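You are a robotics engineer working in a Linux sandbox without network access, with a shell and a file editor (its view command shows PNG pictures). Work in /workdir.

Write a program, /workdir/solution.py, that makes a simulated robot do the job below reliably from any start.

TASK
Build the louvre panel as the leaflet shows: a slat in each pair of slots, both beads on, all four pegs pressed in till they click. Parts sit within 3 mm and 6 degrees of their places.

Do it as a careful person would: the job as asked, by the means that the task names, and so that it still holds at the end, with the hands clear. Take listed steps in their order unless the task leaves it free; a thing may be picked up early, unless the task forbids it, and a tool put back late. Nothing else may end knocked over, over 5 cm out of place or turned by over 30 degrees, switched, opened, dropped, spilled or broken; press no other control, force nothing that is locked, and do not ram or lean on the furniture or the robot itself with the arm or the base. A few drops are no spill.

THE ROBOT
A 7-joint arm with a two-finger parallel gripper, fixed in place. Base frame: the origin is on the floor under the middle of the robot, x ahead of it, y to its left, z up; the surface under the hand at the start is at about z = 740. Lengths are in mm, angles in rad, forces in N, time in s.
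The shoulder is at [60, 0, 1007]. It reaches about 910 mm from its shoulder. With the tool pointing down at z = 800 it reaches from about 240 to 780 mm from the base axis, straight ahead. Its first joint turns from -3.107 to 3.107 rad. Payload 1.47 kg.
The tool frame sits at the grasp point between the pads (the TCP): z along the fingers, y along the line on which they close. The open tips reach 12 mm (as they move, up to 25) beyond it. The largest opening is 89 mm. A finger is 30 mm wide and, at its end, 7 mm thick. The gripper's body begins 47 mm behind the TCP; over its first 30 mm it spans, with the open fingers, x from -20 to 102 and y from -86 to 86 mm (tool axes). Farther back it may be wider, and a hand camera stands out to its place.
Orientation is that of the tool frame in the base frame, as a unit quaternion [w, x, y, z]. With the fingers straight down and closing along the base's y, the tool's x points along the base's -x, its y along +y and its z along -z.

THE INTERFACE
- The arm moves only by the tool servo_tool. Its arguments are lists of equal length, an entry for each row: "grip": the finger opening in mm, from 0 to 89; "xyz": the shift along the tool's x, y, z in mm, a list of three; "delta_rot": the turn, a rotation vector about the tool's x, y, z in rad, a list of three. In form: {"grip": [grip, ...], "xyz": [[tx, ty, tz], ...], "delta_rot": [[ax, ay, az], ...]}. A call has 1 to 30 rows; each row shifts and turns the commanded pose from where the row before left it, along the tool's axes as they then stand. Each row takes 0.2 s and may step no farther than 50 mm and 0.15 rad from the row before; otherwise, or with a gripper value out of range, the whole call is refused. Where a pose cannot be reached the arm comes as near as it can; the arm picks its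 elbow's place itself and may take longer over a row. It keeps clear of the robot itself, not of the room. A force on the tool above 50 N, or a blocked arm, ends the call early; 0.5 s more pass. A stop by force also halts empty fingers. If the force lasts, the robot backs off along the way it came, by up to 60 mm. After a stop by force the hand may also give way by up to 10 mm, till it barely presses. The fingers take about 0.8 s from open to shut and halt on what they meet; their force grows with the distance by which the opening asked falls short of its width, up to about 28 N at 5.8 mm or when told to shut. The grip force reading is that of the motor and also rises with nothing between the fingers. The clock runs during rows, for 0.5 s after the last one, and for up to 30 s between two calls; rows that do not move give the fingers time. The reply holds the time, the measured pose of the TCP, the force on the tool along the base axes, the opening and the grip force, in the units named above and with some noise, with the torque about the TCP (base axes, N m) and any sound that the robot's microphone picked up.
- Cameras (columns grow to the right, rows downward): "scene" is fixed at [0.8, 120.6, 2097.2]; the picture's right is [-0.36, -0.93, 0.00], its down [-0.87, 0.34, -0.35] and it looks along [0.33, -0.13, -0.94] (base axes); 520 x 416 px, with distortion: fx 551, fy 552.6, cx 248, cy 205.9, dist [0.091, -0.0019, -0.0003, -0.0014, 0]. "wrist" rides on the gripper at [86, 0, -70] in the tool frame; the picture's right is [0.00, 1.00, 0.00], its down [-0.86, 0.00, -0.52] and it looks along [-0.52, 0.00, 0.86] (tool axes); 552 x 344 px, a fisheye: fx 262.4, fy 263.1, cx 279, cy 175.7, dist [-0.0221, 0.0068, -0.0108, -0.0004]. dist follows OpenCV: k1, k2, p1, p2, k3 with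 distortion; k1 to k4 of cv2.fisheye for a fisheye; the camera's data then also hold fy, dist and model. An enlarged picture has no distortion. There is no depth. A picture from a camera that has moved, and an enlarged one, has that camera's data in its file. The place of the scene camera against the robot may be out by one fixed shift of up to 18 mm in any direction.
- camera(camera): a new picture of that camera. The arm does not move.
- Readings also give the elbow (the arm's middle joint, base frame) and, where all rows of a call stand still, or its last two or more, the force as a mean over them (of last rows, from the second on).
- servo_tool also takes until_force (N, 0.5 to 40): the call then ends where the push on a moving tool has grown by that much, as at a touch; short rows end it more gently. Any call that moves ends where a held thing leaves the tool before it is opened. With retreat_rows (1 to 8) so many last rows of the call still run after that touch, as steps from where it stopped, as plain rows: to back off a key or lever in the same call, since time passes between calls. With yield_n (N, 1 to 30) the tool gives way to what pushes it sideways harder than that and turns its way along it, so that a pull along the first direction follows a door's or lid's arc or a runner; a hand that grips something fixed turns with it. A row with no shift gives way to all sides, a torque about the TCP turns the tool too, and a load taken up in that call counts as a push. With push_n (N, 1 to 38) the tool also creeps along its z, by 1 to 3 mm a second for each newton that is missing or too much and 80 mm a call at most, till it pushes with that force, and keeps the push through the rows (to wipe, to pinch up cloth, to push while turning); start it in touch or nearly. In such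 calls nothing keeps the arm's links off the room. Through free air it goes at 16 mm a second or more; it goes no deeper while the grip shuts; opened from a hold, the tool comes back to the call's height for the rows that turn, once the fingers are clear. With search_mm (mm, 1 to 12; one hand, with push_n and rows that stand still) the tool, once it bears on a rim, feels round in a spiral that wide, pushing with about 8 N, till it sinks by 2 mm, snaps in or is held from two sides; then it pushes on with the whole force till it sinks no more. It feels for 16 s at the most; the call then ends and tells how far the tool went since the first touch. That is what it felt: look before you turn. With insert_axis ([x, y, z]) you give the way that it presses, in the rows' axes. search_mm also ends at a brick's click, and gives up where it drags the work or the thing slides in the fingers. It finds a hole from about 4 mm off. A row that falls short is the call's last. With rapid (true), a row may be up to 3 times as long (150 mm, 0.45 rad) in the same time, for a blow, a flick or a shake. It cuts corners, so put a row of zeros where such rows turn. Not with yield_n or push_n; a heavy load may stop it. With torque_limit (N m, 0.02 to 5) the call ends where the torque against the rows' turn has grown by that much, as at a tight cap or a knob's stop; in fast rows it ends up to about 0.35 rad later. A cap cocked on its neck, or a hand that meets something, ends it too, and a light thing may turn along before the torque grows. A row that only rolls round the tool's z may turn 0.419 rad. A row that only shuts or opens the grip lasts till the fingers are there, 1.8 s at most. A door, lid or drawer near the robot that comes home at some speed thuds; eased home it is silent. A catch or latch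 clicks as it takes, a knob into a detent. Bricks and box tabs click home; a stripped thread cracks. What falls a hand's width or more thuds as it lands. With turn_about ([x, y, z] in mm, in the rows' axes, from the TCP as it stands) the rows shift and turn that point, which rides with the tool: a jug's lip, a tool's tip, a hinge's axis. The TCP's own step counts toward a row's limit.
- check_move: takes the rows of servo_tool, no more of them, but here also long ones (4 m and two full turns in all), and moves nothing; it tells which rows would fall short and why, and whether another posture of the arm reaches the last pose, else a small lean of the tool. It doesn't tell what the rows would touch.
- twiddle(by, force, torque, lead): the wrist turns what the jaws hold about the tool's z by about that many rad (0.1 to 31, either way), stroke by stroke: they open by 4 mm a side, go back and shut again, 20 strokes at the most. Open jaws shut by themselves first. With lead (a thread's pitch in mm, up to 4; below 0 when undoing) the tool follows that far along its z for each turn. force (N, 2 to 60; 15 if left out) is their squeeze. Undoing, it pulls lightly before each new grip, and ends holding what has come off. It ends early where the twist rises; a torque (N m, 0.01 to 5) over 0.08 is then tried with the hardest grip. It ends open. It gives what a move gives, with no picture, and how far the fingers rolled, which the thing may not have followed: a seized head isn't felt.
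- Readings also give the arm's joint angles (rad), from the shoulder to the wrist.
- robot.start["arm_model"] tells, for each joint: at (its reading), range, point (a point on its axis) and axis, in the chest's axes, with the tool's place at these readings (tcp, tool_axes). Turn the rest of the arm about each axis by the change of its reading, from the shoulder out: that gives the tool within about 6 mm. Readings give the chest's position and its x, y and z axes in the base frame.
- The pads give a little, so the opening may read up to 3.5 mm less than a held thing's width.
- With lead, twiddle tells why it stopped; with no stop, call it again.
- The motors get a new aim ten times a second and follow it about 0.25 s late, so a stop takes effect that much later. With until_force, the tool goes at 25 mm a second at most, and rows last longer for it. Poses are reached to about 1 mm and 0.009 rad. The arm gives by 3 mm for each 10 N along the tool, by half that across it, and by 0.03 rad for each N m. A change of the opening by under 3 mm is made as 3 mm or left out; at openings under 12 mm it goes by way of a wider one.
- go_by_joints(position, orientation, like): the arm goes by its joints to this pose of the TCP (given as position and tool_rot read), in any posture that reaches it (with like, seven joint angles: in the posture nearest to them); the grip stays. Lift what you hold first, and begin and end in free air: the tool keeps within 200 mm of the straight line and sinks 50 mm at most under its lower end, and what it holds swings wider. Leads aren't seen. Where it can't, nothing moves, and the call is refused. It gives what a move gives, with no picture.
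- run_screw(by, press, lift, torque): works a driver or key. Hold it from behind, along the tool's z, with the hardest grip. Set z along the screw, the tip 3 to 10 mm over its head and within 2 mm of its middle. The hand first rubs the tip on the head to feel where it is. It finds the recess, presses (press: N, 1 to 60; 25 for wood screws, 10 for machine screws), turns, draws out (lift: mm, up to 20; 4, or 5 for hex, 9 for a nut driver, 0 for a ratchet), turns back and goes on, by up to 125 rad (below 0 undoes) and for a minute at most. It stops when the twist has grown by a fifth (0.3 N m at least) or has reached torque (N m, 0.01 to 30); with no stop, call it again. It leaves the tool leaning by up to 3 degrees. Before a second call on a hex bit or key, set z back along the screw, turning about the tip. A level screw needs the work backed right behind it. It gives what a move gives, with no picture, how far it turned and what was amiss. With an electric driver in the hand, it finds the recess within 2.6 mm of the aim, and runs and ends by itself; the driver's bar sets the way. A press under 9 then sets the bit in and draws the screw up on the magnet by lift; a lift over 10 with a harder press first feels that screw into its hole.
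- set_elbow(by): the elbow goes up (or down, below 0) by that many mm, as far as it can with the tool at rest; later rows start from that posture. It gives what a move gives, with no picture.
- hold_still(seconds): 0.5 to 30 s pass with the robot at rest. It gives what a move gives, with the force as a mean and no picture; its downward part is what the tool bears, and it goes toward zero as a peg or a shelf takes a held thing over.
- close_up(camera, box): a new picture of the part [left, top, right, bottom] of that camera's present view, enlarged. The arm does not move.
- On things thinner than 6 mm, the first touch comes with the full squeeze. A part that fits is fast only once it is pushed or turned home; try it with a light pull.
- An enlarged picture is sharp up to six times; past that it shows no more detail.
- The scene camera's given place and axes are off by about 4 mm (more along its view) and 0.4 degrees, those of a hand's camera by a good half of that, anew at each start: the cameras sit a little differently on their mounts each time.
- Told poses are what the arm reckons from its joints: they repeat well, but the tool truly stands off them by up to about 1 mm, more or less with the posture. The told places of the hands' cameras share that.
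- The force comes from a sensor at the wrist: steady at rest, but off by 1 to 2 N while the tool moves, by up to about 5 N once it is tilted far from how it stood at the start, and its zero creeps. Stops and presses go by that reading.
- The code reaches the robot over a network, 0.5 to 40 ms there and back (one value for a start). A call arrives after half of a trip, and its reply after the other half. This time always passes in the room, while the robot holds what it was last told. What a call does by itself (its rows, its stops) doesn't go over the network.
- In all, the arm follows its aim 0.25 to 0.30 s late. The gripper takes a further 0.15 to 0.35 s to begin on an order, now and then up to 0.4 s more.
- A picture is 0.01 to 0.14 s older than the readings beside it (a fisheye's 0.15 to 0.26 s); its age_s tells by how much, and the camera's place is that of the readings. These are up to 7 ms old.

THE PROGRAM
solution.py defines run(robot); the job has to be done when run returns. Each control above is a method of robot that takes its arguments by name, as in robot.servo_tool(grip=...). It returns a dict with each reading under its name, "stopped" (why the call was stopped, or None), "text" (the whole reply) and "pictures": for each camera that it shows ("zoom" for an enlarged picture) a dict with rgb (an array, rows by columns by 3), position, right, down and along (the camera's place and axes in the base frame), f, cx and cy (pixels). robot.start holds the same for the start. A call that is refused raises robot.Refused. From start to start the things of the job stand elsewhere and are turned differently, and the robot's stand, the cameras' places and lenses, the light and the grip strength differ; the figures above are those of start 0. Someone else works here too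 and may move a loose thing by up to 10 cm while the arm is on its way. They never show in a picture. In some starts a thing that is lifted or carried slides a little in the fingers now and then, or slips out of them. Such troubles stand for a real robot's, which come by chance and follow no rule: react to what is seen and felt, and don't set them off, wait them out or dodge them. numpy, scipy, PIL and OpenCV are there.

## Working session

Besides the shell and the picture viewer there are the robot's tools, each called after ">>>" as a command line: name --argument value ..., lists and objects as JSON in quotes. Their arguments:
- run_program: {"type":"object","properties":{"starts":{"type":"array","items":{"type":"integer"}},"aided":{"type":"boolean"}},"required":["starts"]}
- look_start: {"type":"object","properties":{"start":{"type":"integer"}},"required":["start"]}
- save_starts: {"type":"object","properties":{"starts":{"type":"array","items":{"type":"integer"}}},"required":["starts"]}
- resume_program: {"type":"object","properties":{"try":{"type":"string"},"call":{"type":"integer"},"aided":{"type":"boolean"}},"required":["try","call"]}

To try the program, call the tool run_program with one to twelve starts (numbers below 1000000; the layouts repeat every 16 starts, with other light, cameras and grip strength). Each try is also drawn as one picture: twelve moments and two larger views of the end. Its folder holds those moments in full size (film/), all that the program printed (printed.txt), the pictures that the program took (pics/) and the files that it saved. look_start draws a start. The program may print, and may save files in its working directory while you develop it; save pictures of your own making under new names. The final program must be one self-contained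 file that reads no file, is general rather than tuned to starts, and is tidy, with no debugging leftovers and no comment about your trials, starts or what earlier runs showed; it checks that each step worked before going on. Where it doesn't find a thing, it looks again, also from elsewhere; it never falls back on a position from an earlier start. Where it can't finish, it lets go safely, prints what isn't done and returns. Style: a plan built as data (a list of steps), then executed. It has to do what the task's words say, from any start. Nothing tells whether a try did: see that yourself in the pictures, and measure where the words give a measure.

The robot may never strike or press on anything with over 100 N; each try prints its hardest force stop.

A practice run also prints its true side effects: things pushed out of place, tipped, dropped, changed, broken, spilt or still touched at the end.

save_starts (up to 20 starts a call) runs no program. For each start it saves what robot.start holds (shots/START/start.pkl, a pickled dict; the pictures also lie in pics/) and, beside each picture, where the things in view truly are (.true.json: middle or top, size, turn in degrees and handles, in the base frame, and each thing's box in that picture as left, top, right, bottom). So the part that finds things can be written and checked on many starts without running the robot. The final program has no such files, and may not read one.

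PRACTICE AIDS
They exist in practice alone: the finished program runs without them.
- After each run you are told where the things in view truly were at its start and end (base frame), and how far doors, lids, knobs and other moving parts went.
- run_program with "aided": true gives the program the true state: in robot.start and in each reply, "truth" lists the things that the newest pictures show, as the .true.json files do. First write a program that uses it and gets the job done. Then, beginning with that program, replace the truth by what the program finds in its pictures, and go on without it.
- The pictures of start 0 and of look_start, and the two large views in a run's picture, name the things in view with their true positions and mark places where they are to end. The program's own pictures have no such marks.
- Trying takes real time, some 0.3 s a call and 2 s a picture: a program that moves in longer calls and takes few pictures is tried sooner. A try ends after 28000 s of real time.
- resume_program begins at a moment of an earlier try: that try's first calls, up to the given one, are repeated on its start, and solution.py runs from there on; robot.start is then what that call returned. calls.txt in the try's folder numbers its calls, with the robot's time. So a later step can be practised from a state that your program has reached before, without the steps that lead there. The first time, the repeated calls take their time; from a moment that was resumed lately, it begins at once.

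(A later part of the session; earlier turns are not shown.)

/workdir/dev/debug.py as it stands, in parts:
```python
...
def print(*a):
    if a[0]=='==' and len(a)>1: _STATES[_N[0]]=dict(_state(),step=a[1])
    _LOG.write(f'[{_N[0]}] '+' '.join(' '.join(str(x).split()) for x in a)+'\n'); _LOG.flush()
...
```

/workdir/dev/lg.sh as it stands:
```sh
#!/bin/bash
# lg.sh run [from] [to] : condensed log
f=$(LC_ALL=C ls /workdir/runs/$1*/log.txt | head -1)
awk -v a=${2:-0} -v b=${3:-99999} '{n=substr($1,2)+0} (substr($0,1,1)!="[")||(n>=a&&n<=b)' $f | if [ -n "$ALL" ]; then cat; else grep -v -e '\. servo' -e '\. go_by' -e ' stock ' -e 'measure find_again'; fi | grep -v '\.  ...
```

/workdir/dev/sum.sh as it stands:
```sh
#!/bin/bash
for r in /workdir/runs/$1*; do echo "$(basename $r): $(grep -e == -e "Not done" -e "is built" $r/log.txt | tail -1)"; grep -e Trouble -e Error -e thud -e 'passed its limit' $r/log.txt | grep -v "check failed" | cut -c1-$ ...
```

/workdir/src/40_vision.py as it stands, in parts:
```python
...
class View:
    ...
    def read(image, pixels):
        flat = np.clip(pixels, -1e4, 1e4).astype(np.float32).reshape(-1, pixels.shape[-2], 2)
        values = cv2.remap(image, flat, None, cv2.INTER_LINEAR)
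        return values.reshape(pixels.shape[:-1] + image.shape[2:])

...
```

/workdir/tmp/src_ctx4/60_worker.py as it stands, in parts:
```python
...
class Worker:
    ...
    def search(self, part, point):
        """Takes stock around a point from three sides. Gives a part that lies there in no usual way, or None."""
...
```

>>> run_program --starts '[1047,1055,1056,1039,1007,1038,1002,1009,1012,1021,1030,1067]' --aided true

```text
start 1047: the program ran to its end; ended at 1071 s after 699 calls; force stops 0; side effects: none; picture: runs/044_start1047/film.png
truly, at the start (base frame, mm): louvre slat middle [511.0, 304.0, 763.0], turned -95.0 degrees; louvre slat middle [508.0, 273.0, 763.0], turned -95.0 degrees; louvre slat middle [505.0, 241.0, 763.0], turned -95.0 degrees; louvre slat middle [502.0, 209.0, 763.0], turned -95.0 degrees; louvre slat middle [499.0, 177.0, 763.0], turned -95.0 degrees; louvre slat middle [496.0, 145.0, 763.0], turned -95.0 degrees; louvre slat middle [493.0, 113.0, 763.0], turned -95.0 degrees; louvre bead middle [301.0, -351.0, 747.0], turned 90.0 degrees; louvre bead middle [566.0, -457.0, 747.0], turned 175.0 degrees; bead peg middle [399.0, -400.0, 746.0], turned 41.0 degrees; bead peg middle [546.0, -533.0, 746.0], turned 142.0 degrees; bead peg middle [630.0, -341.0, 746.0], turned -40.0 degrees; bead peg middle [594.0, -554.0, 746.0], turned 102.0 degrees
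truly, at the end (base frame, mm): louvre slat middle [461.0, -231.0, 759.0], turned -95.0 degrees; louvre slat middle [464.0, -196.0, 759.0], turned -95.0 degrees; louvre slat middle [468.0, -160.0, 759.0], turned -95.0 degrees; louvre slat middle [472.0, -124.0, 759.0], turned -95.0 degrees; louvre slat middle [475.0, -88.0, 759.0], turned -95.0 degrees; louvre slat middle [479.0, -52.0, 759.0], turned -95.0 degrees; louvre slat middle [482.0, -16.0, 759.0], turned -95.0 degrees; louvre bead middle [398.0, -117.0, 782.0], turned 85.0 degrees; louvre bead middle [545.0, -131.0, 782.0], turned -95.0 degrees; bead peg middle [559.0, -32.0, 782.0], turned -76.0 degrees; bead peg middle [384.0, -216.0, 782.0], turned -151.0 degrees; bead peg middle [403.0, -17.0, 782.0], turned 15.0 degrees; bead peg middle [539.0, -231.0, 782.0], turned 90.0 degrees; louvre frame middle [471.0, -124.0, 759.0], turned -95.0 degrees; leaflet middle [834.0, -160.0, 873.0], turned -81.0 degrees

start 1055: the program ran to its end; ended at 967 s after 653 calls; force stops 0; side effects: none; picture: runs/044_start1055/film.png
truly, at the start (base frame, mm): louvre slat middle [490.0, 268.0, 763.0], turned -97.0 degrees; louvre slat middle [486.0, 236.0, 763.0], turned -97.0 degrees; louvre slat middle [482.0, 205.0, 763.0], turned -97.0 degrees; louvre slat middle [478.0, 173.0, 763.0], turned -97.0 degrees; louvre slat middle [474.0, 141.0, 763.0], turned -97.0 degrees; louvre slat middle [470.0, 109.0, 763.0], turned -97.0 degrees; louvre slat middle [466.0, 78.0, 763.0], turned -97.0 degrees; louvre bead middle [352.0, -392.0, 747.0], turned 175.0 degrees; louvre bead middle [374.0, -448.0, 747.0], turned -9.0 degrees; bead peg middle [275.0, -150.0, 746.0], turned -113.0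 degrees; bead peg middle [448.0, -360.0, 746.0], turned -139.0 degrees; bead peg middle [218.0, -492.0, 746.0], turned 113.0 degrees; bead peg middle [541.0, -384.0, 746.0], turned -58.0 degrees; louvre frame middle [438.0, -160.0, 759.0], turned -97.0 degrees; leaflet middle [776.0, -237.0, 873.0], turned -100.0 degrees
truly, at the end (base frame, mm): louvre slat middle [425.0, -267.0, 759.0], turned -97.0 degrees; louvre slat middle [429.0, -232.0, 759.0], turned -97.0 degrees; louvre slat middle [433.0, -196.0, 759.0], turned -97.0 degrees; louvre slat middle [437.0, -160.0, 759.0], turned -97.0 degrees; louvre slat middle [442.0, -124.0, 759.0], turned -97.0 degrees; louvre slat middle [446.0, -89.0, 759.0], turned -97.0 degrees; louvre slat middle [449.0, -53.0, 759.0], turned -97.0 degrees; louvre bead middle [510.0, -169.0, 782.0], turned -97.0 degrees; louvre bead middle [364.0, -152.0, 782.0], turned 83.0 degrees; bead peg middle [371.0, -52.0, 782.0], turned 148.0 degrees; bead peg middle [348.0, -251.0, 782.0], turned -17.0 degrees; bead peg middle [503.0, -269.0, 782.0], turned 74.0 degrees; bead peg middle [526.0, -70.0, 782.0], turned -106.0 degrees; louvre frame middle [437.0, -160.0, 759.0], turned -97.0 degrees; leaflet middle [776.0, -237.0, 873.0], turned -100.0 degrees

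start 1056: the program ran to its end; ended at 784 s after 537 calls; force stops 0; side effects: none; picture: runs/044_start1056/film.png
truly, at the start (base frame, mm): louvre slat middle [516.0, 378.0, 763.0], turned -95.0 degrees; louvre slat middle [513.0, 346.0, 763.0], turned -95.0 degrees; louvre slat middle [510.0, 314.0, 763.0], turned -95.0 degrees; louvre slat middle [508.0, 282.0, 763.0], turned -95.0 degrees; louvre slat middle [505.0, 251.0, 763.0], turned -95.0 degrees; louvre slat middle [503.0, 219.0, 763.0], turned -95.0 degrees; louvre slat middle [500.0, 187.0, 763.0], turned -95.0 degrees; louvre bead middle [451.0, -290.0, 747.0], turned 175.0 degrees; louvre bead middle [530.0, -359.0, 747.0], turned 169.0 degrees; bead peg middle [347.0, -382.0, 746.0], turned -169.0 degrees; bead peg middle [324.0, -448.0, 746.0], turned 101.0 degrees; bead peg middle [332.0, -172.0, 746.0], turned 150.0 degrees; bead peg middle [633.0, -222.0, 746.0], turned 92.0 degrees; louvre frame middle [480.0, -51.0, 759.0], turned -95.0 degrees; leaflet middle [811.0, 56.0, 873.0], turned -91.0 degrees
truly, at the end (base frame, mm): louvre slat middle [471.0, -158.0, 759.0], turned -95.0 degrees; louvre slat middle [474.0, -123.0, 759.0], turned -95.0 degrees; louvre slat middle [477.0, -87.0, 759.0], turned -95.0 degrees; louvre slat middle [481.0, -51.0, 759.0], turned -95.0 degrees; louvre slat middle [483.0, -15.0, 759.0], turned -95.0 degrees; louvre slat middle [487.0, 21.0, 759.0], turned -95.0 degrees; louvre slat middle [490.0, 57.0, 759.0], turned -95.0 degrees; louvre bead middle [554.0, -57.0, 782.0], turned -95.0 degrees; louvre bead middle [407.0, -45.0, 782.0], turned 85.0 degrees; bead peg middle [394.0, -144.0, 782.0], turned -15.0 degrees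; bead peg middle [549.0, -157.0, 782.0], turned 90.0 degrees; bead peg middle [411.0, 55.0, 782.0], turned 30.0 degrees; bead peg middle [567.0, 42.0, 782.0], turned 0.0 degrees; louvre frame middle [480.0, -51.0, 759.0], turned -95.0 degrees; leaflet middle [811.0, 56.0, 873.0], turned -91.0 degrees

start 1039: the program ran to its end; ended at 858 s after 594 calls; force stops 0; side effects: none; picture: runs/044_start1039/film.png
truly, at the start (base frame, mm): louvre slat middle [490.0, 268.0, 763.0], turned -97.0 degrees; louvre slat middle [486.0, 236.0, 763.0], turned -97.0 degrees; louvre slat middle [482.0, 205.0, 763.0], turned -97.0 degrees; louvre slat middle [478.0, 173.0, 763.0], turned -97.0 degrees; louvre slat middle [474.0, 141.0, 763.0], turned -97.0 degrees; louvre slat middle [470.0, 109.0, 763.0], turned -97.0 degrees; louvre slat middle [466.0, 78.0, 763.0], turned -97.0 degrees; louvre bead middle [352.0, -392.0, 747.0], turned 175.0 degrees; louvre bead middle [374.0, -448.0, 747.0], turned -9.0 degrees; bead peg middle [275.0, -150.0, 746.0], turned -113.0 degrees; bead peg middle [448.0, -360.0, 746.0], turned -139.0 degrees; bead peg middle [218.0, -492.0, 746.0], turned 113.0 degrees; bead peg middle [541.0, -384.0, 746.0], turned -58.0 degrees; louvre frame middle [438.0, -160.0, 759.0], turned -97.0 degrees
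truly, at the end (base frame, mm): louvre slat middle [424.0, -266.0, 759.0], turned -97.0 degrees; louvre slat middle [429.0, -230.0, 759.0], turned -97.0 degrees; louvre slat middle [433.0, -194.0, 759.0], turned -97.0 degrees; louvre slat middle [437.0, -158.0, 759.0], turned -97.0 degrees; louvre slat middle [441.0, -123.0, 759.0], turned -97.0 degrees; louvre slat middle [446.0, -87.0, 759.0], turned -97.0 degrees; louvre slat middle [450.0, -51.0, 759.0], turned -97.0 degrees; louvre bead middle [510.0, -167.0, 782.0], turned -97.0 degrees; louvre bead middle [364.0, -150.0, 782.0], turned 83.0 degrees; bead peg middle [371.0, -50.0, 782.0], turned -30.0 degrees; bead peg middle [347.0, -248.0, 782.0], turned -31.0 degrees; bead peg middle [502.0, -267.0, 782.0], turned 74.0 degrees; bead peg middle [526.0, -69.0, 782.0], turned -29.0 degrees; louvre frame middle [437.0, -159.0, 759.0], turned -97.0 degrees; leaflet middle [776.0, -237.0, 873.0], turned -100.0 degrees

start 1007: the program ran to its end; ended at 783 s after 538 calls; force stops 0; side effects: none; picture: runs/044_start1007/film.png
truly, at the start (base frame, mm): louvre slat middle [490.0, 268.0, 763.0], turned -97.0 degrees; louvre slat middle [486.0, 236.0, 763.0], turned -97.0 degrees; louvre slat middle [482.0, 205.0, 763.0], turned -97.0 degrees; louvre slat middle [478.0, 173.0, 763.0], turned -97.0 degrees; louvre slat middle [474.0, 141.0, 763.0], turned -97.0 degrees; louvre slat middle [470.0, 109.0, 763.0], turned -97.0 degrees; louvre slat middle [466.0, 78.0, 763.0], turned -97.0 degrees; louvre bead middle [352.0, -392.0, 747.0], turned 175.0 degrees; louvre bead middle [374.0, -448.0, 747.0], turned -9.0 degrees; bead peg middle [275.0, -150.0, 746.0], turned -113.0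 degrees; bead peg middle [448.0, -360.0, 746.0], turned -139.0 degrees; bead peg middle [218.0, -492.0, 746.0], turned 113.0 degrees; bead peg middle [541.0, -384.0, 746.0], turned -58.0 degrees; louvre frame middle [438.0, -160.0, 759.0], turned -97.0 degrees; leaflet middle [776.0, -237.0, 873.0], turned -100.0 degrees
truly, at the end (base frame, mm): louvre slat middle [425.0, -266.0, 759.0], turned -97.0 degrees; louvre slat middle [429.0, -230.0, 759.0], turned -97.0 degrees; louvre slat middle [433.0, -194.0, 759.0], turned -97.0 degrees; louvre slat middle [438.0, -159.0, 759.0], turned -97.0 degrees; louvre slat middle [442.0, -123.0, 759.0], turned -97.0 degrees; louvre slat middle [447.0, -87.0, 759.0], turned -97.0 degrees; louvre slat middle [451.0, -51.0, 759.0], turned -97.0 degrees; louvre bead middle [511.0, -168.0, 782.0], turned -97.0 degrees; louvre bead middle [365.0, -150.0, 782.0], turned 83.0 degrees; bead peg middle [373.0, -50.0, 782.0], turned -30.0 degrees; bead peg middle [528.0, -69.0, 782.0], turned -1.0 degrees; bead peg middle [502.0, -268.0, 782.0], turned 74.0 degrees; bead peg middle [348.0, -248.0, 783.0], turned -178.0 degrees; louvre frame middle [438.0, -159.0, 759.0], turned -97.0 degrees; leaflet middle [776.0, -237.0, 873.0], turned -100.0 degrees

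start 1038: the program ran to its end; ended at 833 s after 562 calls; force stops 0; side effects: none; picture: runs/044_start1038/film.png
truly, at the start (base frame, mm): louvre slat middle [609.0, 386.0, 763.0], turned -97.0 degrees; louvre slat middle [605.0, 355.0, 763.0], turned -97.0 degrees; louvre slat middle [601.0, 323.0, 763.0], turned -97.0 degrees; louvre slat middle [597.0, 291.0, 763.0], turned -97.0 degrees; louvre slat middle [594.0, 259.0, 763.0], turned -97.0 degrees; louvre slat middle [590.0, 227.0, 763.0], turned -97.0 degrees; louvre slat middle [586.0, 196.0, 763.0], turned -97.0 degrees; louvre bead middle [488.0, -266.0, 747.0], turned 163.0 degrees; louvre bead middle [511.0, -338.0, 747.0], turned -7.0 degrees; bead peg middle [789.0, -347.0, 746.0], turned -28.0 degrees; bead peg middle [403.0, -520.0, 746.0], turned -40.0 degrees; bead peg middle [525.0, -516.0, 746.0], turned -66.0 degrees; bead peg middle [438.0, -375.0, 746.0], turned -165.0 degrees; louvre frame middle [557.0, -42.0, 759.0], turned -97.0 degrees; leaflet middle [817.0, 10.0, 873.0], turned -106.0 degrees
truly, at the end (base frame, mm): louvre slat middle [543.0, -148.0, 759.0], turned -97.0 degrees; louvre slat middle [547.0, -112.0, 759.0], turned -97.0 degrees; louvre slat middle [551.0, -77.0, 759.0], turned -97.0 degrees; louvre slat middle [557.0, -41.0, 759.0], turned -97.0 degrees; louvre slat middle [560.0, -5.0, 759.0], turned -97.0 degrees; louvre slat middle [565.0, 31.0, 759.0], turned -97.0 degrees; louvre slat middle [570.0, 66.0, 759.0], turned -97.0 degrees; louvre bead middle [483.0, -33.0, 782.0], turned 83.0 degrees; louvre bead middle [629.0, -50.0, 782.0], turned -97.0 degrees; bead peg middle [646.0, 49.0, 782.0], turned -105.0 degrees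; bead peg middle [622.0, -150.0, 781.0], turned -150.0 degrees; bead peg middle [467.0, -131.0, 782.0], turned -30.0 degrees; bead peg middle [491.0, 68.0, 782.0], turned 60.0 degrees; louvre frame middle [556.0, -41.0, 759.0], turned -97.0 degrees; leaflet middle [817.0, 10.0, 873.0], turned -106.0 degrees

start 1002: the program ran to its end; ended at 1257 s after 834 calls; force stops 0; side effects: none; picture: runs/044_start1002/film.png
truly, at the start (base frame, mm): louvre slat middle [533.0, 530.0, 763.0], turned -88.0 degrees; louvre slat middle [534.0, 498.0, 763.0], turned -88.0 degrees; louvre slat middle [535.0, 466.0, 763.0], turned -88.0 degrees; louvre slat middle [537.0, 434.0, 763.0], turned -88.0 degrees; louvre slat middle [538.0, 402.0, 763.0], turned -88.0 degrees; louvre slat middle [539.0, 370.0, 763.0], turned -88.0 degrees; louvre slat middle [541.0, 338.0, 763.0], turned -88.0 degrees; louvre bead middle [400.0, 28.0, 747.0], turned -99.0 degrees; louvre bead middle [489.0, -194.0, 747.0], turned 161.0 degrees; bead peg middle [645.0, -340.0, 746.0], turned -103.0 degrees; bead peg middle [661.0, -267.0, 746.0], turned -175.0 degrees; bead peg middle [512.0, -393.0, 746.0], turned -102.0 degrees; bead peg middle [708.0, -19.0, 746.0], turned -21.0 degrees; louvre frame middle [550.0, 99.0, 759.0], turned -88.0 degrees; leaflet middle [850.0, 128.0, 873.0], turned -87.0 degrees
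truly, at the end (base frame, mm): louvre slat middle [553.0, -8.0, 759.0], turned -88.0 degrees; louvre slat middle [552.0, 28.0, 759.0], turned -88.0 degrees; louvre slat middle [551.0, 64.0, 759.0], turned -88.0 degrees; louvre slat middle [550.0, 100.0, 759.0], turned -88.0 degrees; louvre slat middle [548.0, 136.0, 759.0], turned -88.0 degrees; louvre slat middle [547.0, 172.0, 759.0], turned -88.0 degrees; louvre slat middle [546.0, 208.0, 759.0], turned -88.0 degrees; louvre bead middle [623.0, 103.0, 782.0], turned -88.0 degrees; louvre bead middle [476.0, 98.0, 782.0], turned 92.0 degrees; bead peg middle [475.0, -3.0, 782.0], turned -152.0 degrees; bead peg middle [624.0, 203.0, 781.0], turned 135.0 degrees; bead peg middle [631.0, 3.0, 782.0], turned 135.0 degrees; bead peg middle [468.0, 197.0, 782.0], turned -61.0 degrees; louvre frame middle [549.0, 100.0, 759.0], turned -88.0 degrees; leaflet middle [850.0, 128.0, 873.0], turned -87.0 degrees

start 1009: the program ran to its end; ended at 945 s after 646 calls; force stops 1, the hardest at 50 N; side effects: none; picture: runs/044_start1009/film.png
truly, at the start (base frame, mm): louvre slat middle [429.0, 523.0, 763.0], turned -84.0 degrees; louvre slat middle [432.0, 491.0, 763.0], turned -84.0 degrees; louvre slat middle [436.0, 459.0, 763.0], turned -84.0 degrees; louvre slat middle [439.0, 427.0, 763.0], turned -84.0 degrees; louvre slat middle [443.0, 395.0, 763.0], turned -84.0 degrees; louvre slat middle [447.0, 364.0, 763.0], turned -84.0 degrees; louvre slat middle [450.0, 332.0, 763.0], turned -84.0 degrees; louvre bead middle [536.0, -147.0, 747.0], turned -178.0 degrees; louvre bead middle [461.0, -222.0, 747.0], turned 4.0 degrees; bead peg middle [594.0, -353.0, 746.0], turned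 -76.0 degrees; bead peg middle [365.0, -18.0, 746.0], turned 146.0 degrees; bead peg middle [704.0, -219.0, 746.0], turned 64.0 degrees; bead peg middle [438.0, -373.0, 746.0], turned 163.0 degrees; louvre frame middle [477.0, 94.0, 759.0], turned -84.0 degrees
truly, at the end (base frame, mm): louvre slat middle [485.0, 22.0, 759.0], turned -84.0 degrees; louvre slat middle [489.0, -13.0, 759.0], turned -84.0 degrees; louvre slat middle [481.0, 58.0, 759.0], turned -84.0 degrees; louvre slat middle [477.0, 94.0, 759.0], turned 96.0 degrees; louvre slat middle [473.0, 130.0, 759.0], turned -84.0 degrees; louvre slat middle [469.0, 166.0, 759.0], turned -84.0 degrees; louvre slat middle [466.0, 202.0, 759.0], turned -84.0 degrees; louvre bead middle [550.0, 101.0, 782.0], turned -84.0 degrees; louvre bead middle [404.0, 86.0, 782.0], turned 96.0 degrees; bead peg middle [410.0, -14.0, 782.0], turned -135.0 degrees; bead peg middle [389.0, 185.0, 782.0], turned -166.0 degrees; bead peg middle [544.0, 202.0, 782.0], turned -90.0 degrees; bead peg middle [565.0, 3.0, 782.0], turned 14.0 degrees; louvre frame middle [477.0, 94.0, 759.0], turned -84.0 degrees; leaflet middle [800.0, 98.0, 873.0], turned -79.0 degrees

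start 1012: the program ran to its end; ended at 1008 s after 668 calls; force stops 0; side effects: none; picture: runs/044_start1012/film.png
truly, at the start (base frame, mm): louvre slat middle [631.0, 463.0, 763.0], turned -91.0 degrees; louvre slat middle [631.0, 431.0, 763.0], turned -91.0 degrees; louvre slat middle [630.0, 399.0, 763.0], turned -91.0 degrees; louvre slat middle [629.0, 367.0, 763.0], turned -91.0 degrees; louvre slat middle [628.0, 335.0, 763.0], turned -91.0 degrees; louvre slat middle [628.0, 303.0, 763.0], turned -91.0 degrees; louvre slat middle [627.0, 271.0, 763.0], turned -91.0 degrees; louvre bead middle [560.0, -199.0, 747.0], turned -12.0 degrees; louvre bead middle [455.0, -421.0, 747.0], turned 88.0 degrees; bead peg middle [721.0, -434.0, 746.0], turned -27.0 degrees; bead peg middle [736.0, -174.0, 746.0], turned -135.0 degrees; bead peg middle [701.0, -292.0, 746.0], turned -110.0 degrees; bead peg middle [451.0, -54.0, 746.0], turned -145.0 degrees; louvre frame middle [621.0, 32.0, 759.0], turned -91.0 degrees
truly, at the end (base frame, mm): louvre slat middle [618.0, -75.0, 759.0], turned -92.0 degrees; louvre slat middle [619.0, -39.0, 759.0], turned 88.0 degrees; louvre slat middle [620.0, -3.0, 759.0], turned -92.0 degrees; louvre slat middle [622.0, 33.0, 759.0], turned -92.0 degrees; louvre slat middle [622.0, 69.0, 759.0], turned -92.0 degrees; louvre slat middle [624.0, 105.0, 759.0], turned -92.0 degrees; louvre slat middle [625.0, 141.0, 759.0], turned -92.0 degrees; louvre bead middle [695.0, 31.0, 782.0], turned -92.0 degrees; louvre bead middle [548.0, 35.0, 782.0], turned 88.0 degrees; bead peg middle [696.0, -70.0, 781.0], turned -135.0 degrees; bead peg middle [702.0, 130.0, 782.0], turned 180.0 degrees;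 bead peg middle [540.0, -65.0, 782.0], turned 60.0 degrees; bead peg middle [546.0, 135.0, 782.0], turned -179.0 degrees; louvre frame middle [621.0, 33.0, 759.0], turned -92.0 degrees; leaflet middle [955.0, -84.0, 873.0], turned -90.0 degrees

start 1021: the program ran to its end; ended at 894 s after 598 calls; force stops 0; side effects: none; picture: runs/044_start1021/film.png
truly, at the start (base frame, mm): louvre slat middle [534.0, 482.0, 763.0], turned -90.0 degrees; louvre slat middle [533.0, 450.0, 763.0], turned -90.0 degrees; louvre slat middle [533.0, 418.0, 763.0], turned -90.0 degrees; louvre slat middle [533.0, 386.0, 763.0], turned -90.0 degrees; louvre slat middle [533.0, 354.0, 763.0], turned -90.0 degrees; louvre slat middle [533.0, 322.0, 763.0], turned -90.0 degrees; louvre slat middle [533.0, 290.0, 763.0], turned -90.0 degrees; louvre bead middle [536.0, -290.0, 747.0], turned 177.0 degrees; louvre bead middle [631.0, -206.0, 747.0], turned 12.0 degrees; bead peg middle [470.0, -405.0, 746.0], turned 139.0 degrees; bead peg middle [389.0, -224.0, 746.0], turned 158.0 degrees; bead peg middle [580.0, -413.0, 746.0], turned 168.0 degrees; bead peg middle [395.0, -468.0, 746.0], turned 155.0 degrees; louvre frame middle [532.0, 51.0, 759.0], turned -90.0 degrees
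truly, at the end (base frame, mm): louvre slat middle [531.0, -56.0, 759.0], turned -90.0 degrees; louvre slat middle [531.0, -20.0, 759.0], turned -90.0 degrees; louvre slat middle [532.0, 16.0, 759.0], turned -90.0 degrees; louvre slat middle [532.0, 52.0, 759.0], turned -90.0 degrees; louvre slat middle [532.0, 88.0, 759.0], turned -90.0 degrees; louvre slat middle [532.0, 124.0, 759.0], turned -90.0 degrees; louvre slat middle [533.0, 160.0, 759.0], turned -90.0 degrees; louvre bead middle [458.0, 52.0, 782.0], turned 90.0 degrees; louvre bead middle [606.0, 51.0, 782.0], turned -90.0 degrees; bead peg middle [453.0, -48.0, 783.0], turned 15.0 degrees; bead peg middle [455.0, 152.0, 782.0], turned 30.0 degrees; bead peg middle [611.0, 151.0, 782.0], turned 150.0 degrees; bead peg middle [609.0, -49.0, 782.0], turned 119.0 degrees; louvre frame middle [532.0, 52.0, 759.0], turned -90.0 degrees; leaflet middle [883.0, 104.0, 873.0], turned -87.0 degrees

start 1030: the program ran to its end; ended at 747 s after 520 calls; force stops 1, the hardest at 50 N; side effects: none; picture: runs/044_start1030/film.png
truly, at the start (base frame, mm): louvre slat middle [460.0, 403.0, 763.0], turned -90.0 degrees; louvre slat middle [460.0, 371.0, 763.0], turned -90.0 degrees; louvre slat middle [459.0, 339.0, 763.0], turned -90.0 degrees; louvre slat middle [459.0, 307.0, 763.0], turned -90.0 degrees; louvre slat middle [459.0, 275.0, 763.0], turned -90.0 degrees; louvre slat middle [459.0, 243.0, 763.0], turned -90.0 degrees; louvre slat middle [459.0, 211.0, 763.0], turned -90.0 degrees; louvre bead middle [491.0, -261.0, 747.0], turned -177.0 degrees; louvre bead middle [594.0, -448.0, 747.0], turned 69.0 degrees; bead peg middle [320.0, -423.0, 746.0], turned -18.0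 degrees; bead peg middle [630.0, -192.0, 746.0], turned 116.0 degrees; bead peg middle [319.0, -492.0, 746.0], turned -169.0 degrees; bead peg middle [475.0, -506.0, 746.0], turned 108.0 degrees; louvre frame middle [459.0, -28.0, 759.0], turned -90.0 degrees
truly, at the end (base frame, mm): louvre slat middle [458.0, -135.0, 759.0], turned -90.0 degrees; louvre slat middle [458.0, -63.0, 759.0], turned -90.0 degrees; louvre slat middle [458.0, -99.0, 759.0], turned -90.0 degrees; louvre slat middle [459.0, -27.0, 759.0], turned -90.0 degrees; louvre slat middle [458.0, 9.0, 759.0], turned -90.0 degrees; louvre slat middle [459.0, 45.0, 759.0], turned -90.0 degrees; louvre slat middle [459.0, 81.0, 759.0], turned -90.0 degrees; louvre bead middle [532.0, -27.0, 782.0], turned -90.0 degrees; louvre bead middle [385.0, -27.0, 782.0], turned 90.0 degrees; bead peg middle [537.0, 72.0, 781.0], turned -89.0 degrees; bead peg middle [381.0, 73.0, 783.0], turned 30.0 degrees; bead peg middle [380.0, -127.0, 782.0], turned -30.0 degrees; bead peg middle [536.0, -128.0, 782.0], turned 1.0 degrees; louvre frame middle [458.0, -27.0, 759.0], turned -90.0 degrees; leaflet middle [799.0, -1.0, 873.0], turned -84.0 degrees

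start 1067: the program ran to its end; ended at 918 s after 616 calls; force stops 0; side effects: none; picture: runs/044_start1067/film.png
truly, at the start (base frame, mm): louvre slat middle [162.0, 656.0, 763.0], turned -46.0 degrees; louvre slat middle [184.0, 633.0, 763.0], turned -46.0 degrees; louvre slat middle [207.0, 609.0, 763.0], turned -46.0 degrees; louvre slat middle [229.0, 586.0, 763.0], turned -46.0 degrees; louvre slat middle [251.0, 563.0, 763.0], turned -46.0 degrees; louvre slat middle [273.0, 540.0, 763.0], turned -46.0 degrees; louvre slat middle [295.0, 517.0, 763.0], turned -46.0 degrees; louvre bead middle [618.0, 166.0, 747.0], turned -139.0 degrees; louvre bead middle [647.0, 95.0, 747.0], turned 46.0 degrees; bead peg middle [868.0, 99.0, 746.0], turned 118.0 degrees; bead peg middle [780.0, 252.0, 746.0], turned -17.0 degrees; bead peg middle [795.0, 144.0, 746.0], turned 15.0 degrees; bead peg middle [611.0, -73.0, 746.0], turned 169.0 degrees; louvre frame middle [460.0, 344.0, 759.0], turned -46.0 degrees
truly, at the end (base frame, mm): louvre slat middle [533.0, 266.0, 759.0], turned -46.0 degrees; louvre slat middle [509.0, 292.0, 759.0], turned -46.0 degrees; louvre slat middle [484.0, 317.0, 759.0], turned -46.0 degrees; louvre slat middle [459.0, 344.0, 759.0], turned -46.0 degrees; louvre slat middle [434.0, 369.0, 759.0], turned -46.0 degrees; louvre slat middle [409.0, 396.0, 759.0], turned -46.0 degrees; louvre slat middle [384.0, 422.0, 759.0], turned -46.0 degrees; louvre bead middle [512.0, 394.0, 782.0], turned -46.0 degrees; louvre bead middle [405.0, 292.0, 782.0], turned 134.0 degrees; bead peg middle [584.0, 324.0, 782.0], turned -123.0 degrees; bead peg middle [333.0, 362.0, 782.0], turned -136.0 degrees; bead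 peg middle [446.0, 469.0, 781.0], turned 14.0 degrees; bead peg middle [471.0, 217.0, 782.0], turned 120.0 degrees; louvre frame middle [459.0, 343.0, 759.0], turned -46.0 degrees; leaflet middle [747.0, 545.0, 873.0], turned -57.0 degrees
```

```bash
cd /workdir && N=12 W=150 ./dev/sum.sh 044; cp -r src tmp/src_044
```

```text
044_start1002: [833] The panel is built.
    [212] Trouble: a move fell short
    [291] Trouble: the slat does not enter its slots
    [297] Trouble in recovery
    [299] Trouble in recovery
    [611] Trouble: the peg is no longer where it was
    [640] Trouble: the peg is no longer where it was
    [669] Trouble: the peg is no longer where it was
044_start1007: [537] The panel is built.
044_start1009: [646] The panel is built.
    [539] . servo t 788.3 [542.2, 202.6, 825.7] F [-0.5, -0.4, 0.9] w 0.0  stopped in row 2: the force on the tool passed its limit at 50 N (the readings 
044_start1012: [668] The panel is built.
    [319] Trouble: the fingers met something over the bead
    [334] Trouble: the holes of the beads are not seen over those of the frame
044_start1021: [598] The panel is built.
044_start1030: [520] The panel is built.
    [212] . servo t 306.2 [459.1, -103.1, 798.8] F [-0.3, 0.0, 0.9] w 0.0 touch stopped in row 21: the force on the tool passed its limit at 50 N (the rea
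044_start1038: [562] The panel is built.
044_start1039: [594] The panel is built.
    [347] Trouble: the fingers missed the peg
044_start1047: [697] The panel is built.
    [242] Trouble: the slat left the fingers
044_start1055: [650] The panel is built.
    [65] Trouble: the slat is no longer where it was
    [122] Trouble: the slat is no longer where it was
    [384] Trouble: the peg left the fingers
044_start1056: [537] The panel is built.
044_start1067: [616] The panel is built.
```

```bash
cd /workdir && ALL=1 N=16 W=250 ./dev/lg.sh 044_start1009 528 541; echo; ALL=1 N=24 W=250 ./dev/lg.sh 044_start1030 200 216; echo; ALL=1 N=50 W=190 ./dev/lg.sh 044_start1002 196 230
```

```text
[528] . servo t 778.0 [544.6, 201.7, 839.2] F [0.1, -0.1, 0.3] w 0.0 touch stopped in row 14: TOUCHED 
[528] peg top 12.779779917753899
[529] . servo t 779.0 [544.7, 202.1, 838.3] F [0.1, 0.1, 2.3] w 0.0   
[530] . servo t 779.9 [545.1, 202.3, 837.1] F [-0.4, 0.2, 3.7] w 0.0   
[531] . servo t 780.8 [544.7, 202.7, 837.0] F [-0.5, 0.2, 6.5] w 0.0   
[532] . servo t 781.7 [546.0, 202.7, 836.8] F [-0.9, 0.3, 10.7] w 0.0   
[533] . servo t 782.7 [545.8, 202.9, 836.7] F [-0.7, -0.2, 12.0] w 0.0   
[534] . servo t 783.6 [546.0, 203.4, 836.0] F [-1.5, 0.0, 14.9] w 0.0   
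[535] . servo t 784.5 [546.4, 203.3, 835.6] F [-2.1, -0.2, 17.8] w 0.0   
[536] . servo t 785.4 [546.4, 203.4, 834.8] F [-1.8, -0.2, 19.5] w 0.0   
[537] . servo t 786.4 [546.5, 203.4, 834.7] F [-2.7, -0.6, 22.6] w 0.0   
[538] . servo t 787.3 [546.3, 203.7, 834.4] F [-2.2, -0.4, 24.6] w 0.0   
[539] . servo t 788.3 [542.2, 202.6, 825.7] F [-0.5, -0.4, 0.9] w 0.0  stopped in row 2: the force on the tool passed its limit at 50 N (the readings are from after the stop) {'heard': 'snap'}
[539] press [-2.42 0.25 -0.72] [-0.4 -0.3 1. ] 2
[540] . servo t 789.6 [542.2, 203.5, 832.0] F [0.1, 0.1, -0.3] w 0.0   
[541] . servo t 792.1 [542.5, 203.4, 874.6] F [0.3, 0.4, 0.2] w 0.0   

[200] . servo t 284.3 [457.6, -131.3, 807.1] F [0.4, -0.5, 0.2] w 6.8 touch  
[201] . servo t 286.9 [457.4, -118.9, 788.9] F [1.1, -2.2, -0.6] w 6.8 touch  
[201] slat in 4.5 4.611868785956908
[202] . servo t 288.3 [457.4, -118.4, 788.9] F [0.0, -0.3, 0.7] w 14.0   
[203] . servo t 289.7 [456.8, -122.2, 793.8] F [0.2, -0.1, 0.6] w 14.0   
[204] . servo t 291.4 [457.6, -147.9, 829.6] F [0.3, 0.2, 0.7] w 14.0   
[205] . servo t 293.2 [457.6, -147.9, 829.5] F [0.5, 0.2, 0.6] w 88.4   
[206] . servo t 294.2 [456.6, -147.5, 849.2] F [0.0, -0.1, 0.4] w 88.4   
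[207] . go_by t 295.8 [412.2, -26.5, 938.8] F [0.3, 0.1, 0.0] w 88.8   
[209] follow [-0.49 -0.28] -0.02 [(0, [-0.0, -0.0]), (1, [-0.0, -0.0]), (2, [-0.0, 0.0]), (3, [0.0, 0.0])]
[209] slat pale 1.0
[210] . servo t 299.1 [412.4, -26.6, 938.7] F [-0.2, 0.1, -0.2] w 0.0   
[211] . go_by t 301.4 [459.4, -131.9, 837.1] F [0.5, -0.3, -0.2] w 0.0   
[212] . servo t 306.2 [459.1, -103.1, 798.8] F [-0.3, 0.0, 0.9] w 0.0 touch stopped in row 21: the force on the tool passed its limit at 50 N (the readings are from after the stop) 
[212] slat pushed True -1.4811002228025245 [-0.3 0. 0.9]
[213] . servo t 307.5 [459.8, -103.7, 805.7] F [0.5, -0.1, 0.3] w 0.0   
[214] . servo t 309.3 [459.2, -103.8, 849.4] F [0.1, 0.2, 0.0] w 0.0   
[214] == fit slat 7
[215] . servo t 311.0 [459.3, -103.8, 849.7] F [0.0, 0.2, 0.0] w 88.4   
[216] . go_by t 313.4 [445.0, 390.0, 951.5] F [0.4, 0.0, -0.2] w 88.4   

[197] follow [-0.54 -0.04] -0.04 [(0, [-0.2, 0.2]), (1, [-0.1, -0.1]), (3, [0.0, 0.0])]
[198] . servo t 284.2 [553.6, -17.6, 826.5] F [-0.1, 0.0, -0.1] w 6.8   
[199] . servo t 288.2 [552.6, -3.5, 805.7] F [-0.2, 0.2, -0.2] w 6.8 touch  
[200] . servo t 290.8 [552.0, 9.7, 786.4] F [0.2, -0.3, -0.8] w 6.8 touch  
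[200] slat in 3.5 2.918335814332881
[201] . servo t 292.0 [551.9, 9.6, 786.6] F [0.0, 0.2, 0.0] w 14.0   
[202] . servo t 293.3 [552.2, 6.2, 792.1] F [-0.1, 0.4, 0.0] w 14.0   
[203] . servo t 295.1 [553.4, -19.1, 827.6] F [-0.2, 0.3, -0.1] w 14.0   
[204] . servo t 296.9 [553.3, -18.9, 827.4] F [-0.3, 0.3, -0.2] w 88.7   
[205] . servo t 297.9 [553.3, -18.5, 847.7] F [-0.3, 0.2, -0.2] w 88.7   
[206] . go_by t 299.7 [502.5, 99.5, 937.9] F [0.7, 0.1, 0.2] w 88.7   
[208] follow [0.48 0.39] 0.03 [(0, [0.0, 0.2]), (1, [0.1, -0.1]), (2, [-0.0, 0.1]), (3, [-0.0, 0.0])]
[208] slat pale 1.0
[209] . servo t 303.0 [502.8, 99.3, 937.7] F [0.6, -0.1, 0.0] w 0.0   
[210] . go_by t 305.2 [555.7, -4.9, 836.1] F [-0.1, 0.0, 0.1] w 0.0   
[211] . servo t 310.1 [555.5, 28.9, 800.9] F [-0.3, 2.4, 1.0] w 0.0 touch stopped in row 21: TOUCHED 
[211] slat pushed True 1.5541243346328883 [-0.3 2.4 1. ]
[212] . servo t 311.5 [554.5, 21.8, 804.1] F [-0.1, 0.1, 0.0] w 0.0   
[212] Trouble: a move fell short
[213] . servo t 312.9 [554.3, 21.9, 810.3] F [0.0, 0.3, 0.0] w 0.0   
[214] . servo t 314.6 [554.7, 22.2, 854.4] F [-0.3, 0.1, 0.0] w 0.0   
[214] Trouble check failed
[214] == fit slat 6
[215] . servo t 316.4 [554.7, 22.2, 854.1] F [-0.1, 0.0, -0.1] w 88.7   
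[216] . go_by t 321.0 [546.7, 56.1, 945.6] F [-0.3, 0.2, 0.2] w 88.7   
[219] . go_by t 325.0 [582.9, 29.6, 945.4] F [0.4, 0.0, 0.0] w 88.7   
[222] . go_by t 328.9 [550.4, -0.6, 945.2] F [0.0, 0.2, 0.0] w 88.7   
[224] stock 218 1.2s ['slat? [559 22 743] 0.46', 'slat? [560 24 763] 0.37', 'slat? [541 36 763] 0.35', 'bead [401 28 747] 0.89', 'peg? [707 -13 746] 0.56']
[224] stock 221 1.1s ['slat? [540 23 743] 0.39', 'slat? [560 21 763] 0.37', 'bead [400 28 747] 0.92', 'peg [707 -19 746] 0.88']
[224] stock 224 0.9s ['slat? [551 27 763] 0.37', 'slat? [550 24 743] 0.32', 'bead [400 28 747] 0.86', 'peg [706 -20 746] 1.00']
[224] stray found 0.5078629844009359 [[ 1. 0.04 0.02 552.13] [ 0.04 -0.86 -0.5 27.33] [ 0. 0.5 -0.86 782.94] [ 0. 0. 0. 1. ]]
[225] . go_by t 338.0 [519.8, 514.2, 950.3] F [0.7, -0.1, 0.1] w 88.7   
[227] stock 227 0.4s ['slat [532 530 763] 0.85']
[228] . servo t 341.0 [520.0, 514.3, 950.2] F [0.7, 0.0, -0.1] w 38.3   
[229] . go_by t 342.8 [532.3, 529.4, 844.8] F [0.0, 0.3, 0.3] w 38.3   
```

```bash
cd /workdir && ALL=1 N=60 W=190 ./dev/lg.sh 044_start1002 284 335; grep -h "slat pushed" runs/044*/log.txt runs/036*/log.txt runs/029*/log.txt | awk '{printf "%.1f\n",$5}' | sort -n | uniq -c | tr '\n' ';'
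```

```text
[284] . go_by t 410.1 [533.1, -30.1, 843.2] F [-0.5, 0.4, -0.1] w 6.8   
[286] measure check_hold slat grade 0.73 [ 1.65 0.27 -3.39] [-0.21 3. 0.17] true-fit [-4.3 -0.5 5.6] tilt 36
[288] follow [ 0.53 -0.18] 0.02 [(0, [0.4, 0.3]), (1, [-0.1, -0.0]), (3, [0.0, -0.0])]
[289] . servo t 413.9 [552.2, -17.9, 825.5] F [-0.5, 0.4, -0.1] w 6.8   
[290] . servo t 416.6 [552.1, -13.0, 817.4] F [-0.5, 0.1, -0.1] w 6.8 touch stopped in row 11: TOUCHED 
[291] . servo t 417.8 [552.2, -20.2, 828.0] F [-0.4, 0.3, -0.1] w 6.8   
[291] Trouble: the slat does not enter its slots
[292] . servo t 419.1 [552.7, -23.5, 833.4] F [-0.4, 0.5, -0.2] w 6.8   
[293] . servo t 420.9 [553.3, -49.9, 869.2] F [-0.6, 0.5, -0.4] w 6.8   
[294] . go_by t 423.4 [510.9, 511.8, 888.1] F [-0.5, 0.3, -0.1] w 6.8   
[295] . servo t 425.8 [525.7, 526.4, 843.8] F [-0.6, 0.4, -0.1] w 6.8   
[296] . servo t 426.6 [525.7, 526.3, 843.7] F [-0.4, 0.3, -0.1] w 6.8 touch  {'out of reach, approached as far as the arm can': 'row 1 (row 1: the arm is stretched; short by 3.0 mm and 0.017
[297] . servo t 428.6 [524.3, 525.9, 860.8] F [-0.4, 0.2, 0.0] w 6.8   {'out of reach, approached as far as the arm can': 'row 7 (row 7: the arm is stretched; short by 3.0 mm and 0.0 rad)'}
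[297] Trouble in recovery
[298] . go_by t 429.9 [511.3, 511.7, 888.0] F [-0.6, 0.5, 0.0] w 6.8   
[299] . servo t 431.3 [522.9, 524.7, 847.7] F [-0.6, 0.3, 0.0] w 6.8   {'out of reach, approached as far as the arm can': 'row 4 (row 4: the arm is stretched; short by 7.0 mm and 0.0 rad)'}
[299] Trouble in recovery
[300] . servo t 434.6 [523.3, 524.4, 811.7] F [-0.6, 0.4, 0.3] w 6.8 touch stopped in row 14: TOUCHED 
[301] . servo t 435.7 [523.3, 524.4, 811.7] F [-0.6, 0.4, 0.3] w 17.3   
[302] . servo t 436.9 [523.2, 524.2, 818.2] F [-0.4, 0.4, 0.2] w 17.3   
[303] . servo t 438.7 [522.6, 523.3, 861.8] F [-0.7, 0.5, 0.1] w 16.7   
[304] . servo t 440.4 [522.7, 523.3, 862.3] F [-0.6, 0.5, 0.2] w 88.7   
[305] . go_by t 443.5 [503.2, 98.3, 937.6] F [0.3, 0.0, 0.1] w 88.7   
[307] follow [ 0.25 -0.16] 0.04 [(0, [0.1, 0.1]), (1, [0.1, -0.1]), (2, [-0.1, 0.1]), (3, [-0.1, -0.0])]
[307] slat pale 1.0
[307] == fit slat 7
[308] . go_by t 446.5 [538.8, 20.6, 950.1] F [0.9, -0.1, 0.0] w 88.7   
[310] stock 310 0.6s ['bead [400 28 747] 0.95', 'peg [706 -19 746] 0.99']
[311] . go_by t 451.1 [277.4, -432.2, 1103.4] F [0.2, 0.0, 0.1] w 88.7   
[313] stock 313 1.0s ['block [ 555 -286 755] 0.87', 'bead? [ 489 -194 747] 0.92', 'peg [ 646 -340 746] 0.97', 'peg [ 513 -392 746] 0.97']
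[314] . go_by t 455.5 [502.9, -193.3, 1104.2] F [1.0, -0.1, 0.1] w 88.7   
[316] stock 316 2.8s ['block? [ 556 -286 755] 0.56', 'bead [ 490 -194 747] 0.96', 'peg [707 -20 746] 1.00', 'peg [ 648 -340 746] 0.97', 'peg [ 514 -393 746] 0.97', 'peg [ 662 -266 746] 0.80'
[317] . go_by t 460.3 [533.2, 96.7, 1104.3] F [1.2, -0.3, 0.2] w 88.7   
[319] stock 319 2.5s ['block [ 556 -286 755] 0.93', 'slat? [520 583 743] 0.88', 'slat? [519 563 763] 0.84', 'bead? [ 490 -194 747] 0.84', 'bead? [398 28 747] 0.49', 'peg [707 -19 746] 0.98',
[320] . go_by t 465.7 [392.9, 349.8, 1103.9] F [0.7, -0.2, 0.3] w 88.7   
[322] stock 322 1.5s ['slat [520 582 743] 0.70', 'slat? [519 578 763] 0.49', 'slat? [519 567 763] 0.47', 'peg [708 -19 746] 0.96']
[323] . go_by t 469.9 [89.5, 481.6, 1104.4] F [0.1, 0.2, 0.3] w 88.7   
[325] stock 325 1.0s ['slat [525 581 743] 1.00', 'slat? [502 567 763] 0.39', 'slat? [498 589 763] 0.35']
[326] . go_by t 474.9 [525.7, 561.4, 929.8] F [-0.3, 0.3, 0.4] w 88.7   
[328] stock 328 0.3s ['slat [520 580 743] 0.94', 'slat? [512 594 763] 0.46', 'slat? [512 572 763] 0.36']
[329] . servo t 478.6 [527.1, 560.6, 929.9] F [-0.2, 0.2, 0.4] w 64.8   
[330] . go_by t 482.6 [503.4, 580.4, 818.3] F [1.7, -0.6, -0.1] w 64.8   
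[332] measure find_again slat grade 0.96 [-0.36 0.09 0. ] [-0. 0. 0.01] true-fit [ 0.4 -0.3 -0.2] tilt 90
[333] . servo t 485.9 [502.2, 579.9, 814.1] F [1.5, -0.5, 0.1] w 44.8   
[334] . servo t 488.9 [502.5, 580.7, 767.8] F [1.6, -0.5, -0.2] w 44.8 touch  
      1 -1.7;      2 -1.6;      4 -1.5;      8 -1.4;     10 -1.3;      4 -1.2;      5 -1.1;      5 -1.0;      5 -0.9;      4 -0.8;      5 -0.7;      7 -0.6;      5 -0.5;      2 -0.4;      1 -0.2;      1 1.6;      1 8.6;      1 13.2;      1 13.5;
```

```bash
cd /workdir && grep -o "passed its limit at [0-9]* N" -rh runs/*/log.txt runs/*/printed.txt 2>/dev/null | sort | uniq -c; grep -B1 -A1 "passed its limit" runs/0[234]*/log.txt | cut -c1-170 | head -60
```

```text
     18 passed its limit at 50 N
runs/029_start39/log.txt-[431] measure find_again peg grade 0.81 [0.23 0.09 0. ] [ 0. -0. -0.03] true-fit [ 0. 0.4 -0.9] tilt 81
runs/029_start39/log.txt:[432] . servo t 631.3 [537.3, -558.0, 777.0] F [-0.1, -0.6, 0.8] w 0.0  stopped in row 1: the force on the tool passed its limit at 50 N (the rea
runs/029_start39/log.txt-[433] . servo t 632.6 [537.4, -558.0, 776.8] F [-0.1, -0.3, 0.3] w 24.0   
--
runs/029_start40/log.txt-[491] . servo t 856.0 [502.9, 183.4, 777.8] F [0.3, 0.6, 2.0] w 0.0   
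runs/029_start40/log.txt:[492] . servo t 859.3 [540.7, 183.9, 777.6] F [1.7, 1.6, 0.8] w 0.0 touch stopped in row 14: the force on the tool passed its limit at 50 N (the 
runs/029_start40/log.txt-[492] dragged [1.7 1.6 0.8]
--
runs/029_start40/log.txt-[520] . servo t 925.3 [503.5, 183.2, 777.7] F [-0.2, 0.1, 3.8] w 0.0   
runs/029_start40/log.txt:[521] . servo t 928.5 [537.2, 183.3, 777.8] F [-0.2, 1.8, 4.2] w 0.0 touch stopped in row 14: the force on the tool passed its limit at 50 N (the
runs/029_start40/log.txt-[521] dragged [-0.2 1.8 4.2]
--
runs/029_start40/log.txt-[578] . servo t 1066.3 [506.1, 183.8, 777.6] F [2.0, 2.1, 1.4] w 0.0   
runs/029_start40/log.txt:[579] . servo t 1069.5 [542.1, 183.6, 777.8] F [1.6, 1.2, 0.9] w 0.0 touch stopped in row 14: the force on the tool passed its limit at 50 N (the
runs/029_start40/log.txt-[579] dragged [1.6 1.2 0.9]
--
runs/029_start40/log.txt-[636] . servo t 1204.8 [507.6, 183.1, 777.9] F [1.1, 1.1, 1.7] w 0.0   
runs/029_start40/log.txt:[637] . servo t 1208.1 [544.0, 183.7, 778.0] F [1.0, 2.4, 1.3] w 1.8 touch stopped in row 14: the force on the tool passed its limit at 50 N (the
runs/029_start40/log.txt-[637] dragged [1. 2.4 1.3]
--
runs/029_start40/log.txt-[994] . servo t 1886.7 [514.1, 183.5, 777.6] F [0.9, 3.1, 2.0] w 0.0   
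runs/029_start40/log.txt:[995] . servo t 1890.9 [565.1, 184.1, 777.2] F [0.6, 1.6, 2.2] w 0.0 touch stopped in row 19: the force on the tool passed its limit at 50 N (the
runs/029_start40/log.txt-[995] dragged [0.6 1.6 2.2]
--
runs/029_start40/log.txt-[1023] . servo t 1955.4 [516.0, 183.7, 777.4] F [0.9, 2.3, 2.1] w 0.0   
runs/029_start40/log.txt:[1024] . servo t 1960.3 [575.7, 183.0, 777.3] F [1.1, 1.4, 1.9] w 0.0 touch stopped in row 20: the force on the tool passed its limit at 50 N (th
runs/029_start40/log.txt-[1024] dragged [1.1 1.4 1.9]
--
runs/029_start40/log.txt-[1092] . servo t 2119.4 [517.7, 183.6, 777.6] F [1.4, 2.4, 2.1] w 0.0   
runs/029_start40/log.txt:[1093] . servo t 2122.7 [554.2, 183.4, 778.5] F [1.6, 0.5, 0.7] w 0.7 touch stopped in row 12: the force on the tool passed its limit at 50 N (th
runs/029_start40/log.txt-[1093] dragged [1.6 0.5 0.7]
--
runs/029_start40/log.txt-[1152] . servo t 2262.2 [518.9, 182.8, 778.0] F [0.7, 0.6, 2.2] w 0.0   
runs/029_start40/log.txt:[1153] . servo t 2263.2 [522.6, 185.3, 778.6] F [1.3, 3.2, 1.9] w 7.3 touch stopped in row 3: the force on the tool passed its limit at 50 N (the
runs/029_start40/log.txt-[1153] dragged [1.3 3.2 1.9]
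--
runs/029_start40/log.txt-[1192] . servo t 2355.4 [520.5, 183.6, 777.6] F [1.1, 2.6, 2.2] w 0.0   
runs/029_start40/log.txt:[1193] . servo t 2358.6 [555.3, 183.3, 778.3] F [-0.4, -0.6, 5.1] w 1.8 touch stopped in row 12: the force on the tool passed its limit at 50 N (
runs/029_start40/log.txt-[1193] dragged [-0.4 -0.6 5.1]
--
runs/029_start40/log.txt-[1284] . servo t 2515.3 [523.8, 183.1, 777.6] F [0.9, 0.5, 2.2] w 0.0   
runs/029_start40/log.txt:[1285] . servo t 2516.2 [523.9, 184.4, 777.7] F [0.7, 2.4, 2.9] w 0.0 touch stopped in row 2: the force on the tool passed its limit at 50 N (the
runs/029_start40/log.txt-[1285] dragged [0.7 2.4 2.9]
--
runs/029_start40/log.txt-[1324] . servo t 2608.5 [524.6, 183.3, 777.8] F [1.0, 0.8, 2.7] w 0.0   
runs/029_start40/log.txt:[1325] . servo t 2611.8 [559.5, 182.4, 777.8] F [1.2, 1.5, 1.5] w 0.0 touch stopped in row 12: the force on the tool passed its limit at 50 N (th
runs/029_start40/log.txt-[1325] dragged [1.2 1.5 1.5]
--
runs/029_start42/log.txt-[129] . go_by t 207.2 [549.3, 102.8, 836.2] F [-0.2, 0.0, 0.2] w 0.0   
runs/029_start42/log.txt:[130] . servo t 212.0 [547.7, 131.2, 798.4] F [-0.3, 0.0, 0.8] w 0.0 touch stopped in row 21: the force on the tool passed its limit at 50 N (the
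runs/029_start42/log.txt-[130] slat pushed True -1.1294854551463231 [-0.3 0. 0.8]
--
runs/036_start1036/log.txt-[357] . go_by t 517.9 [447.8, -47.2, 836.8] F [0.1, 0.3, 0.3] w 0.0   
runs/036_start1036/log.txt:[358] . servo t 522.6 [448.9, -18.2, 798.6] F [0.2, 0.2, 0.1] w 0.0 touch stopped in row 21: the force on the tool passed its limit at 50 N (th
runs/036_start1036/log.txt-[358] slat pushed True -1.2842814422214133 [0.2 0.2 0.1]
--
runs/044_start1009/log.txt-[538] . servo t 787.3 [546.3, 203.7, 834.4] F [-2.2, -0.4, 24.6] w 0.0   
runs/044_start1009/log.txt:[539] . servo t 788.3 [542.2, 202.6, 825.7] F [-0.5, -0.4, 0.9] w 0.0  stopped in row 2: the force on the tool passed its limit at 50 N (the re
runs/044_start1009/log.txt-[539] press [-2.42 0.25 -0.72] [-0.4 -0.3 1. ] 2
--
```

```bash
cd /workdir && cat > tmp/press.py <<'E'
import glob,re,sys,numpy as np
for f in sorted(glob.glob(f'/workdir/runs/{sys.argv[1]}*/log.txt')):
    L=open(f).read().split('\n'); out=[]
    for i,l in enumerate(L):
        if 'peg top' in l:
            top=float(l.split()[-1]); z0=eval(re.search(r'(\[[^\]]*\]) F',L[i-1]).group(1))[2]-top
            rows=[]
            for m in L[i+1:]:
                if ' press ' in m or 'servo' not in m: break
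                g=re.search(r'(\[[^\]]*\]) F (\[[^\]]*\])',m); p,F=eval(g.group(1)),eval(g.group(2)); rows.append((F[2],p[2]-z0,np.hypot(F[0],F[1])))
            r=max(rows); out.append('%2.0fN@%.0f(%.0f)'%r)
    print(f.split('/')[-2],out)
E
python3 tmp/press.py 04[34]
```

```text
043_start1043 ['16N@8(2)', '13N@8(2)', '13N@8(1)', '12N@8(1)']
044_start1002 ['10N@6(1)', '19N@7(3)', '10N@-0(1)', '19N@7(2)']
044_start1007 ['16N@7(3)', '11N@7(2)', '15N@7(2)', '13N@7(2)']
044_start1009 ['10N@-1(1)', '25N@8(2)', '11N@8(1)', '13N@-1(4)']
044_start1012 ['11N@7(2)', '18N@8(3)', '19N@7(4)', '21N@7(3)']
044_start1021 ['10N@5(1)', '14N@7(2)', '16N@8(3)', '11N@-1(1)']
044_start1030 ['20N@7(3)', '24N@7(3)', '15N@7(2)', '13N@7(2)']
044_start1038 ['14N@7(2)', '10N@3(1)', '18N@7(2)', '11N@7(2)']
044_start1039 ['14N@7(2)', '26N@8(1)', '17N@7(2)', '19N@7(2)']
044_start1047 ['14N@8(2)', '14N@7(2)', '18N@7(1)', '10N@7(1)']
044_start1055 ['11N@8(2)', '12N@8(2)', '17N@8(3)', '11N@2(2)']
044_start1056 ['13N@7(2)', '18N@8(3)', '14N@8(2)', '11N@8(2)']
044_start1067 ['17N@8(2)', '10N@6(2)', '15N@8(2)', '15N@8(2)']
```

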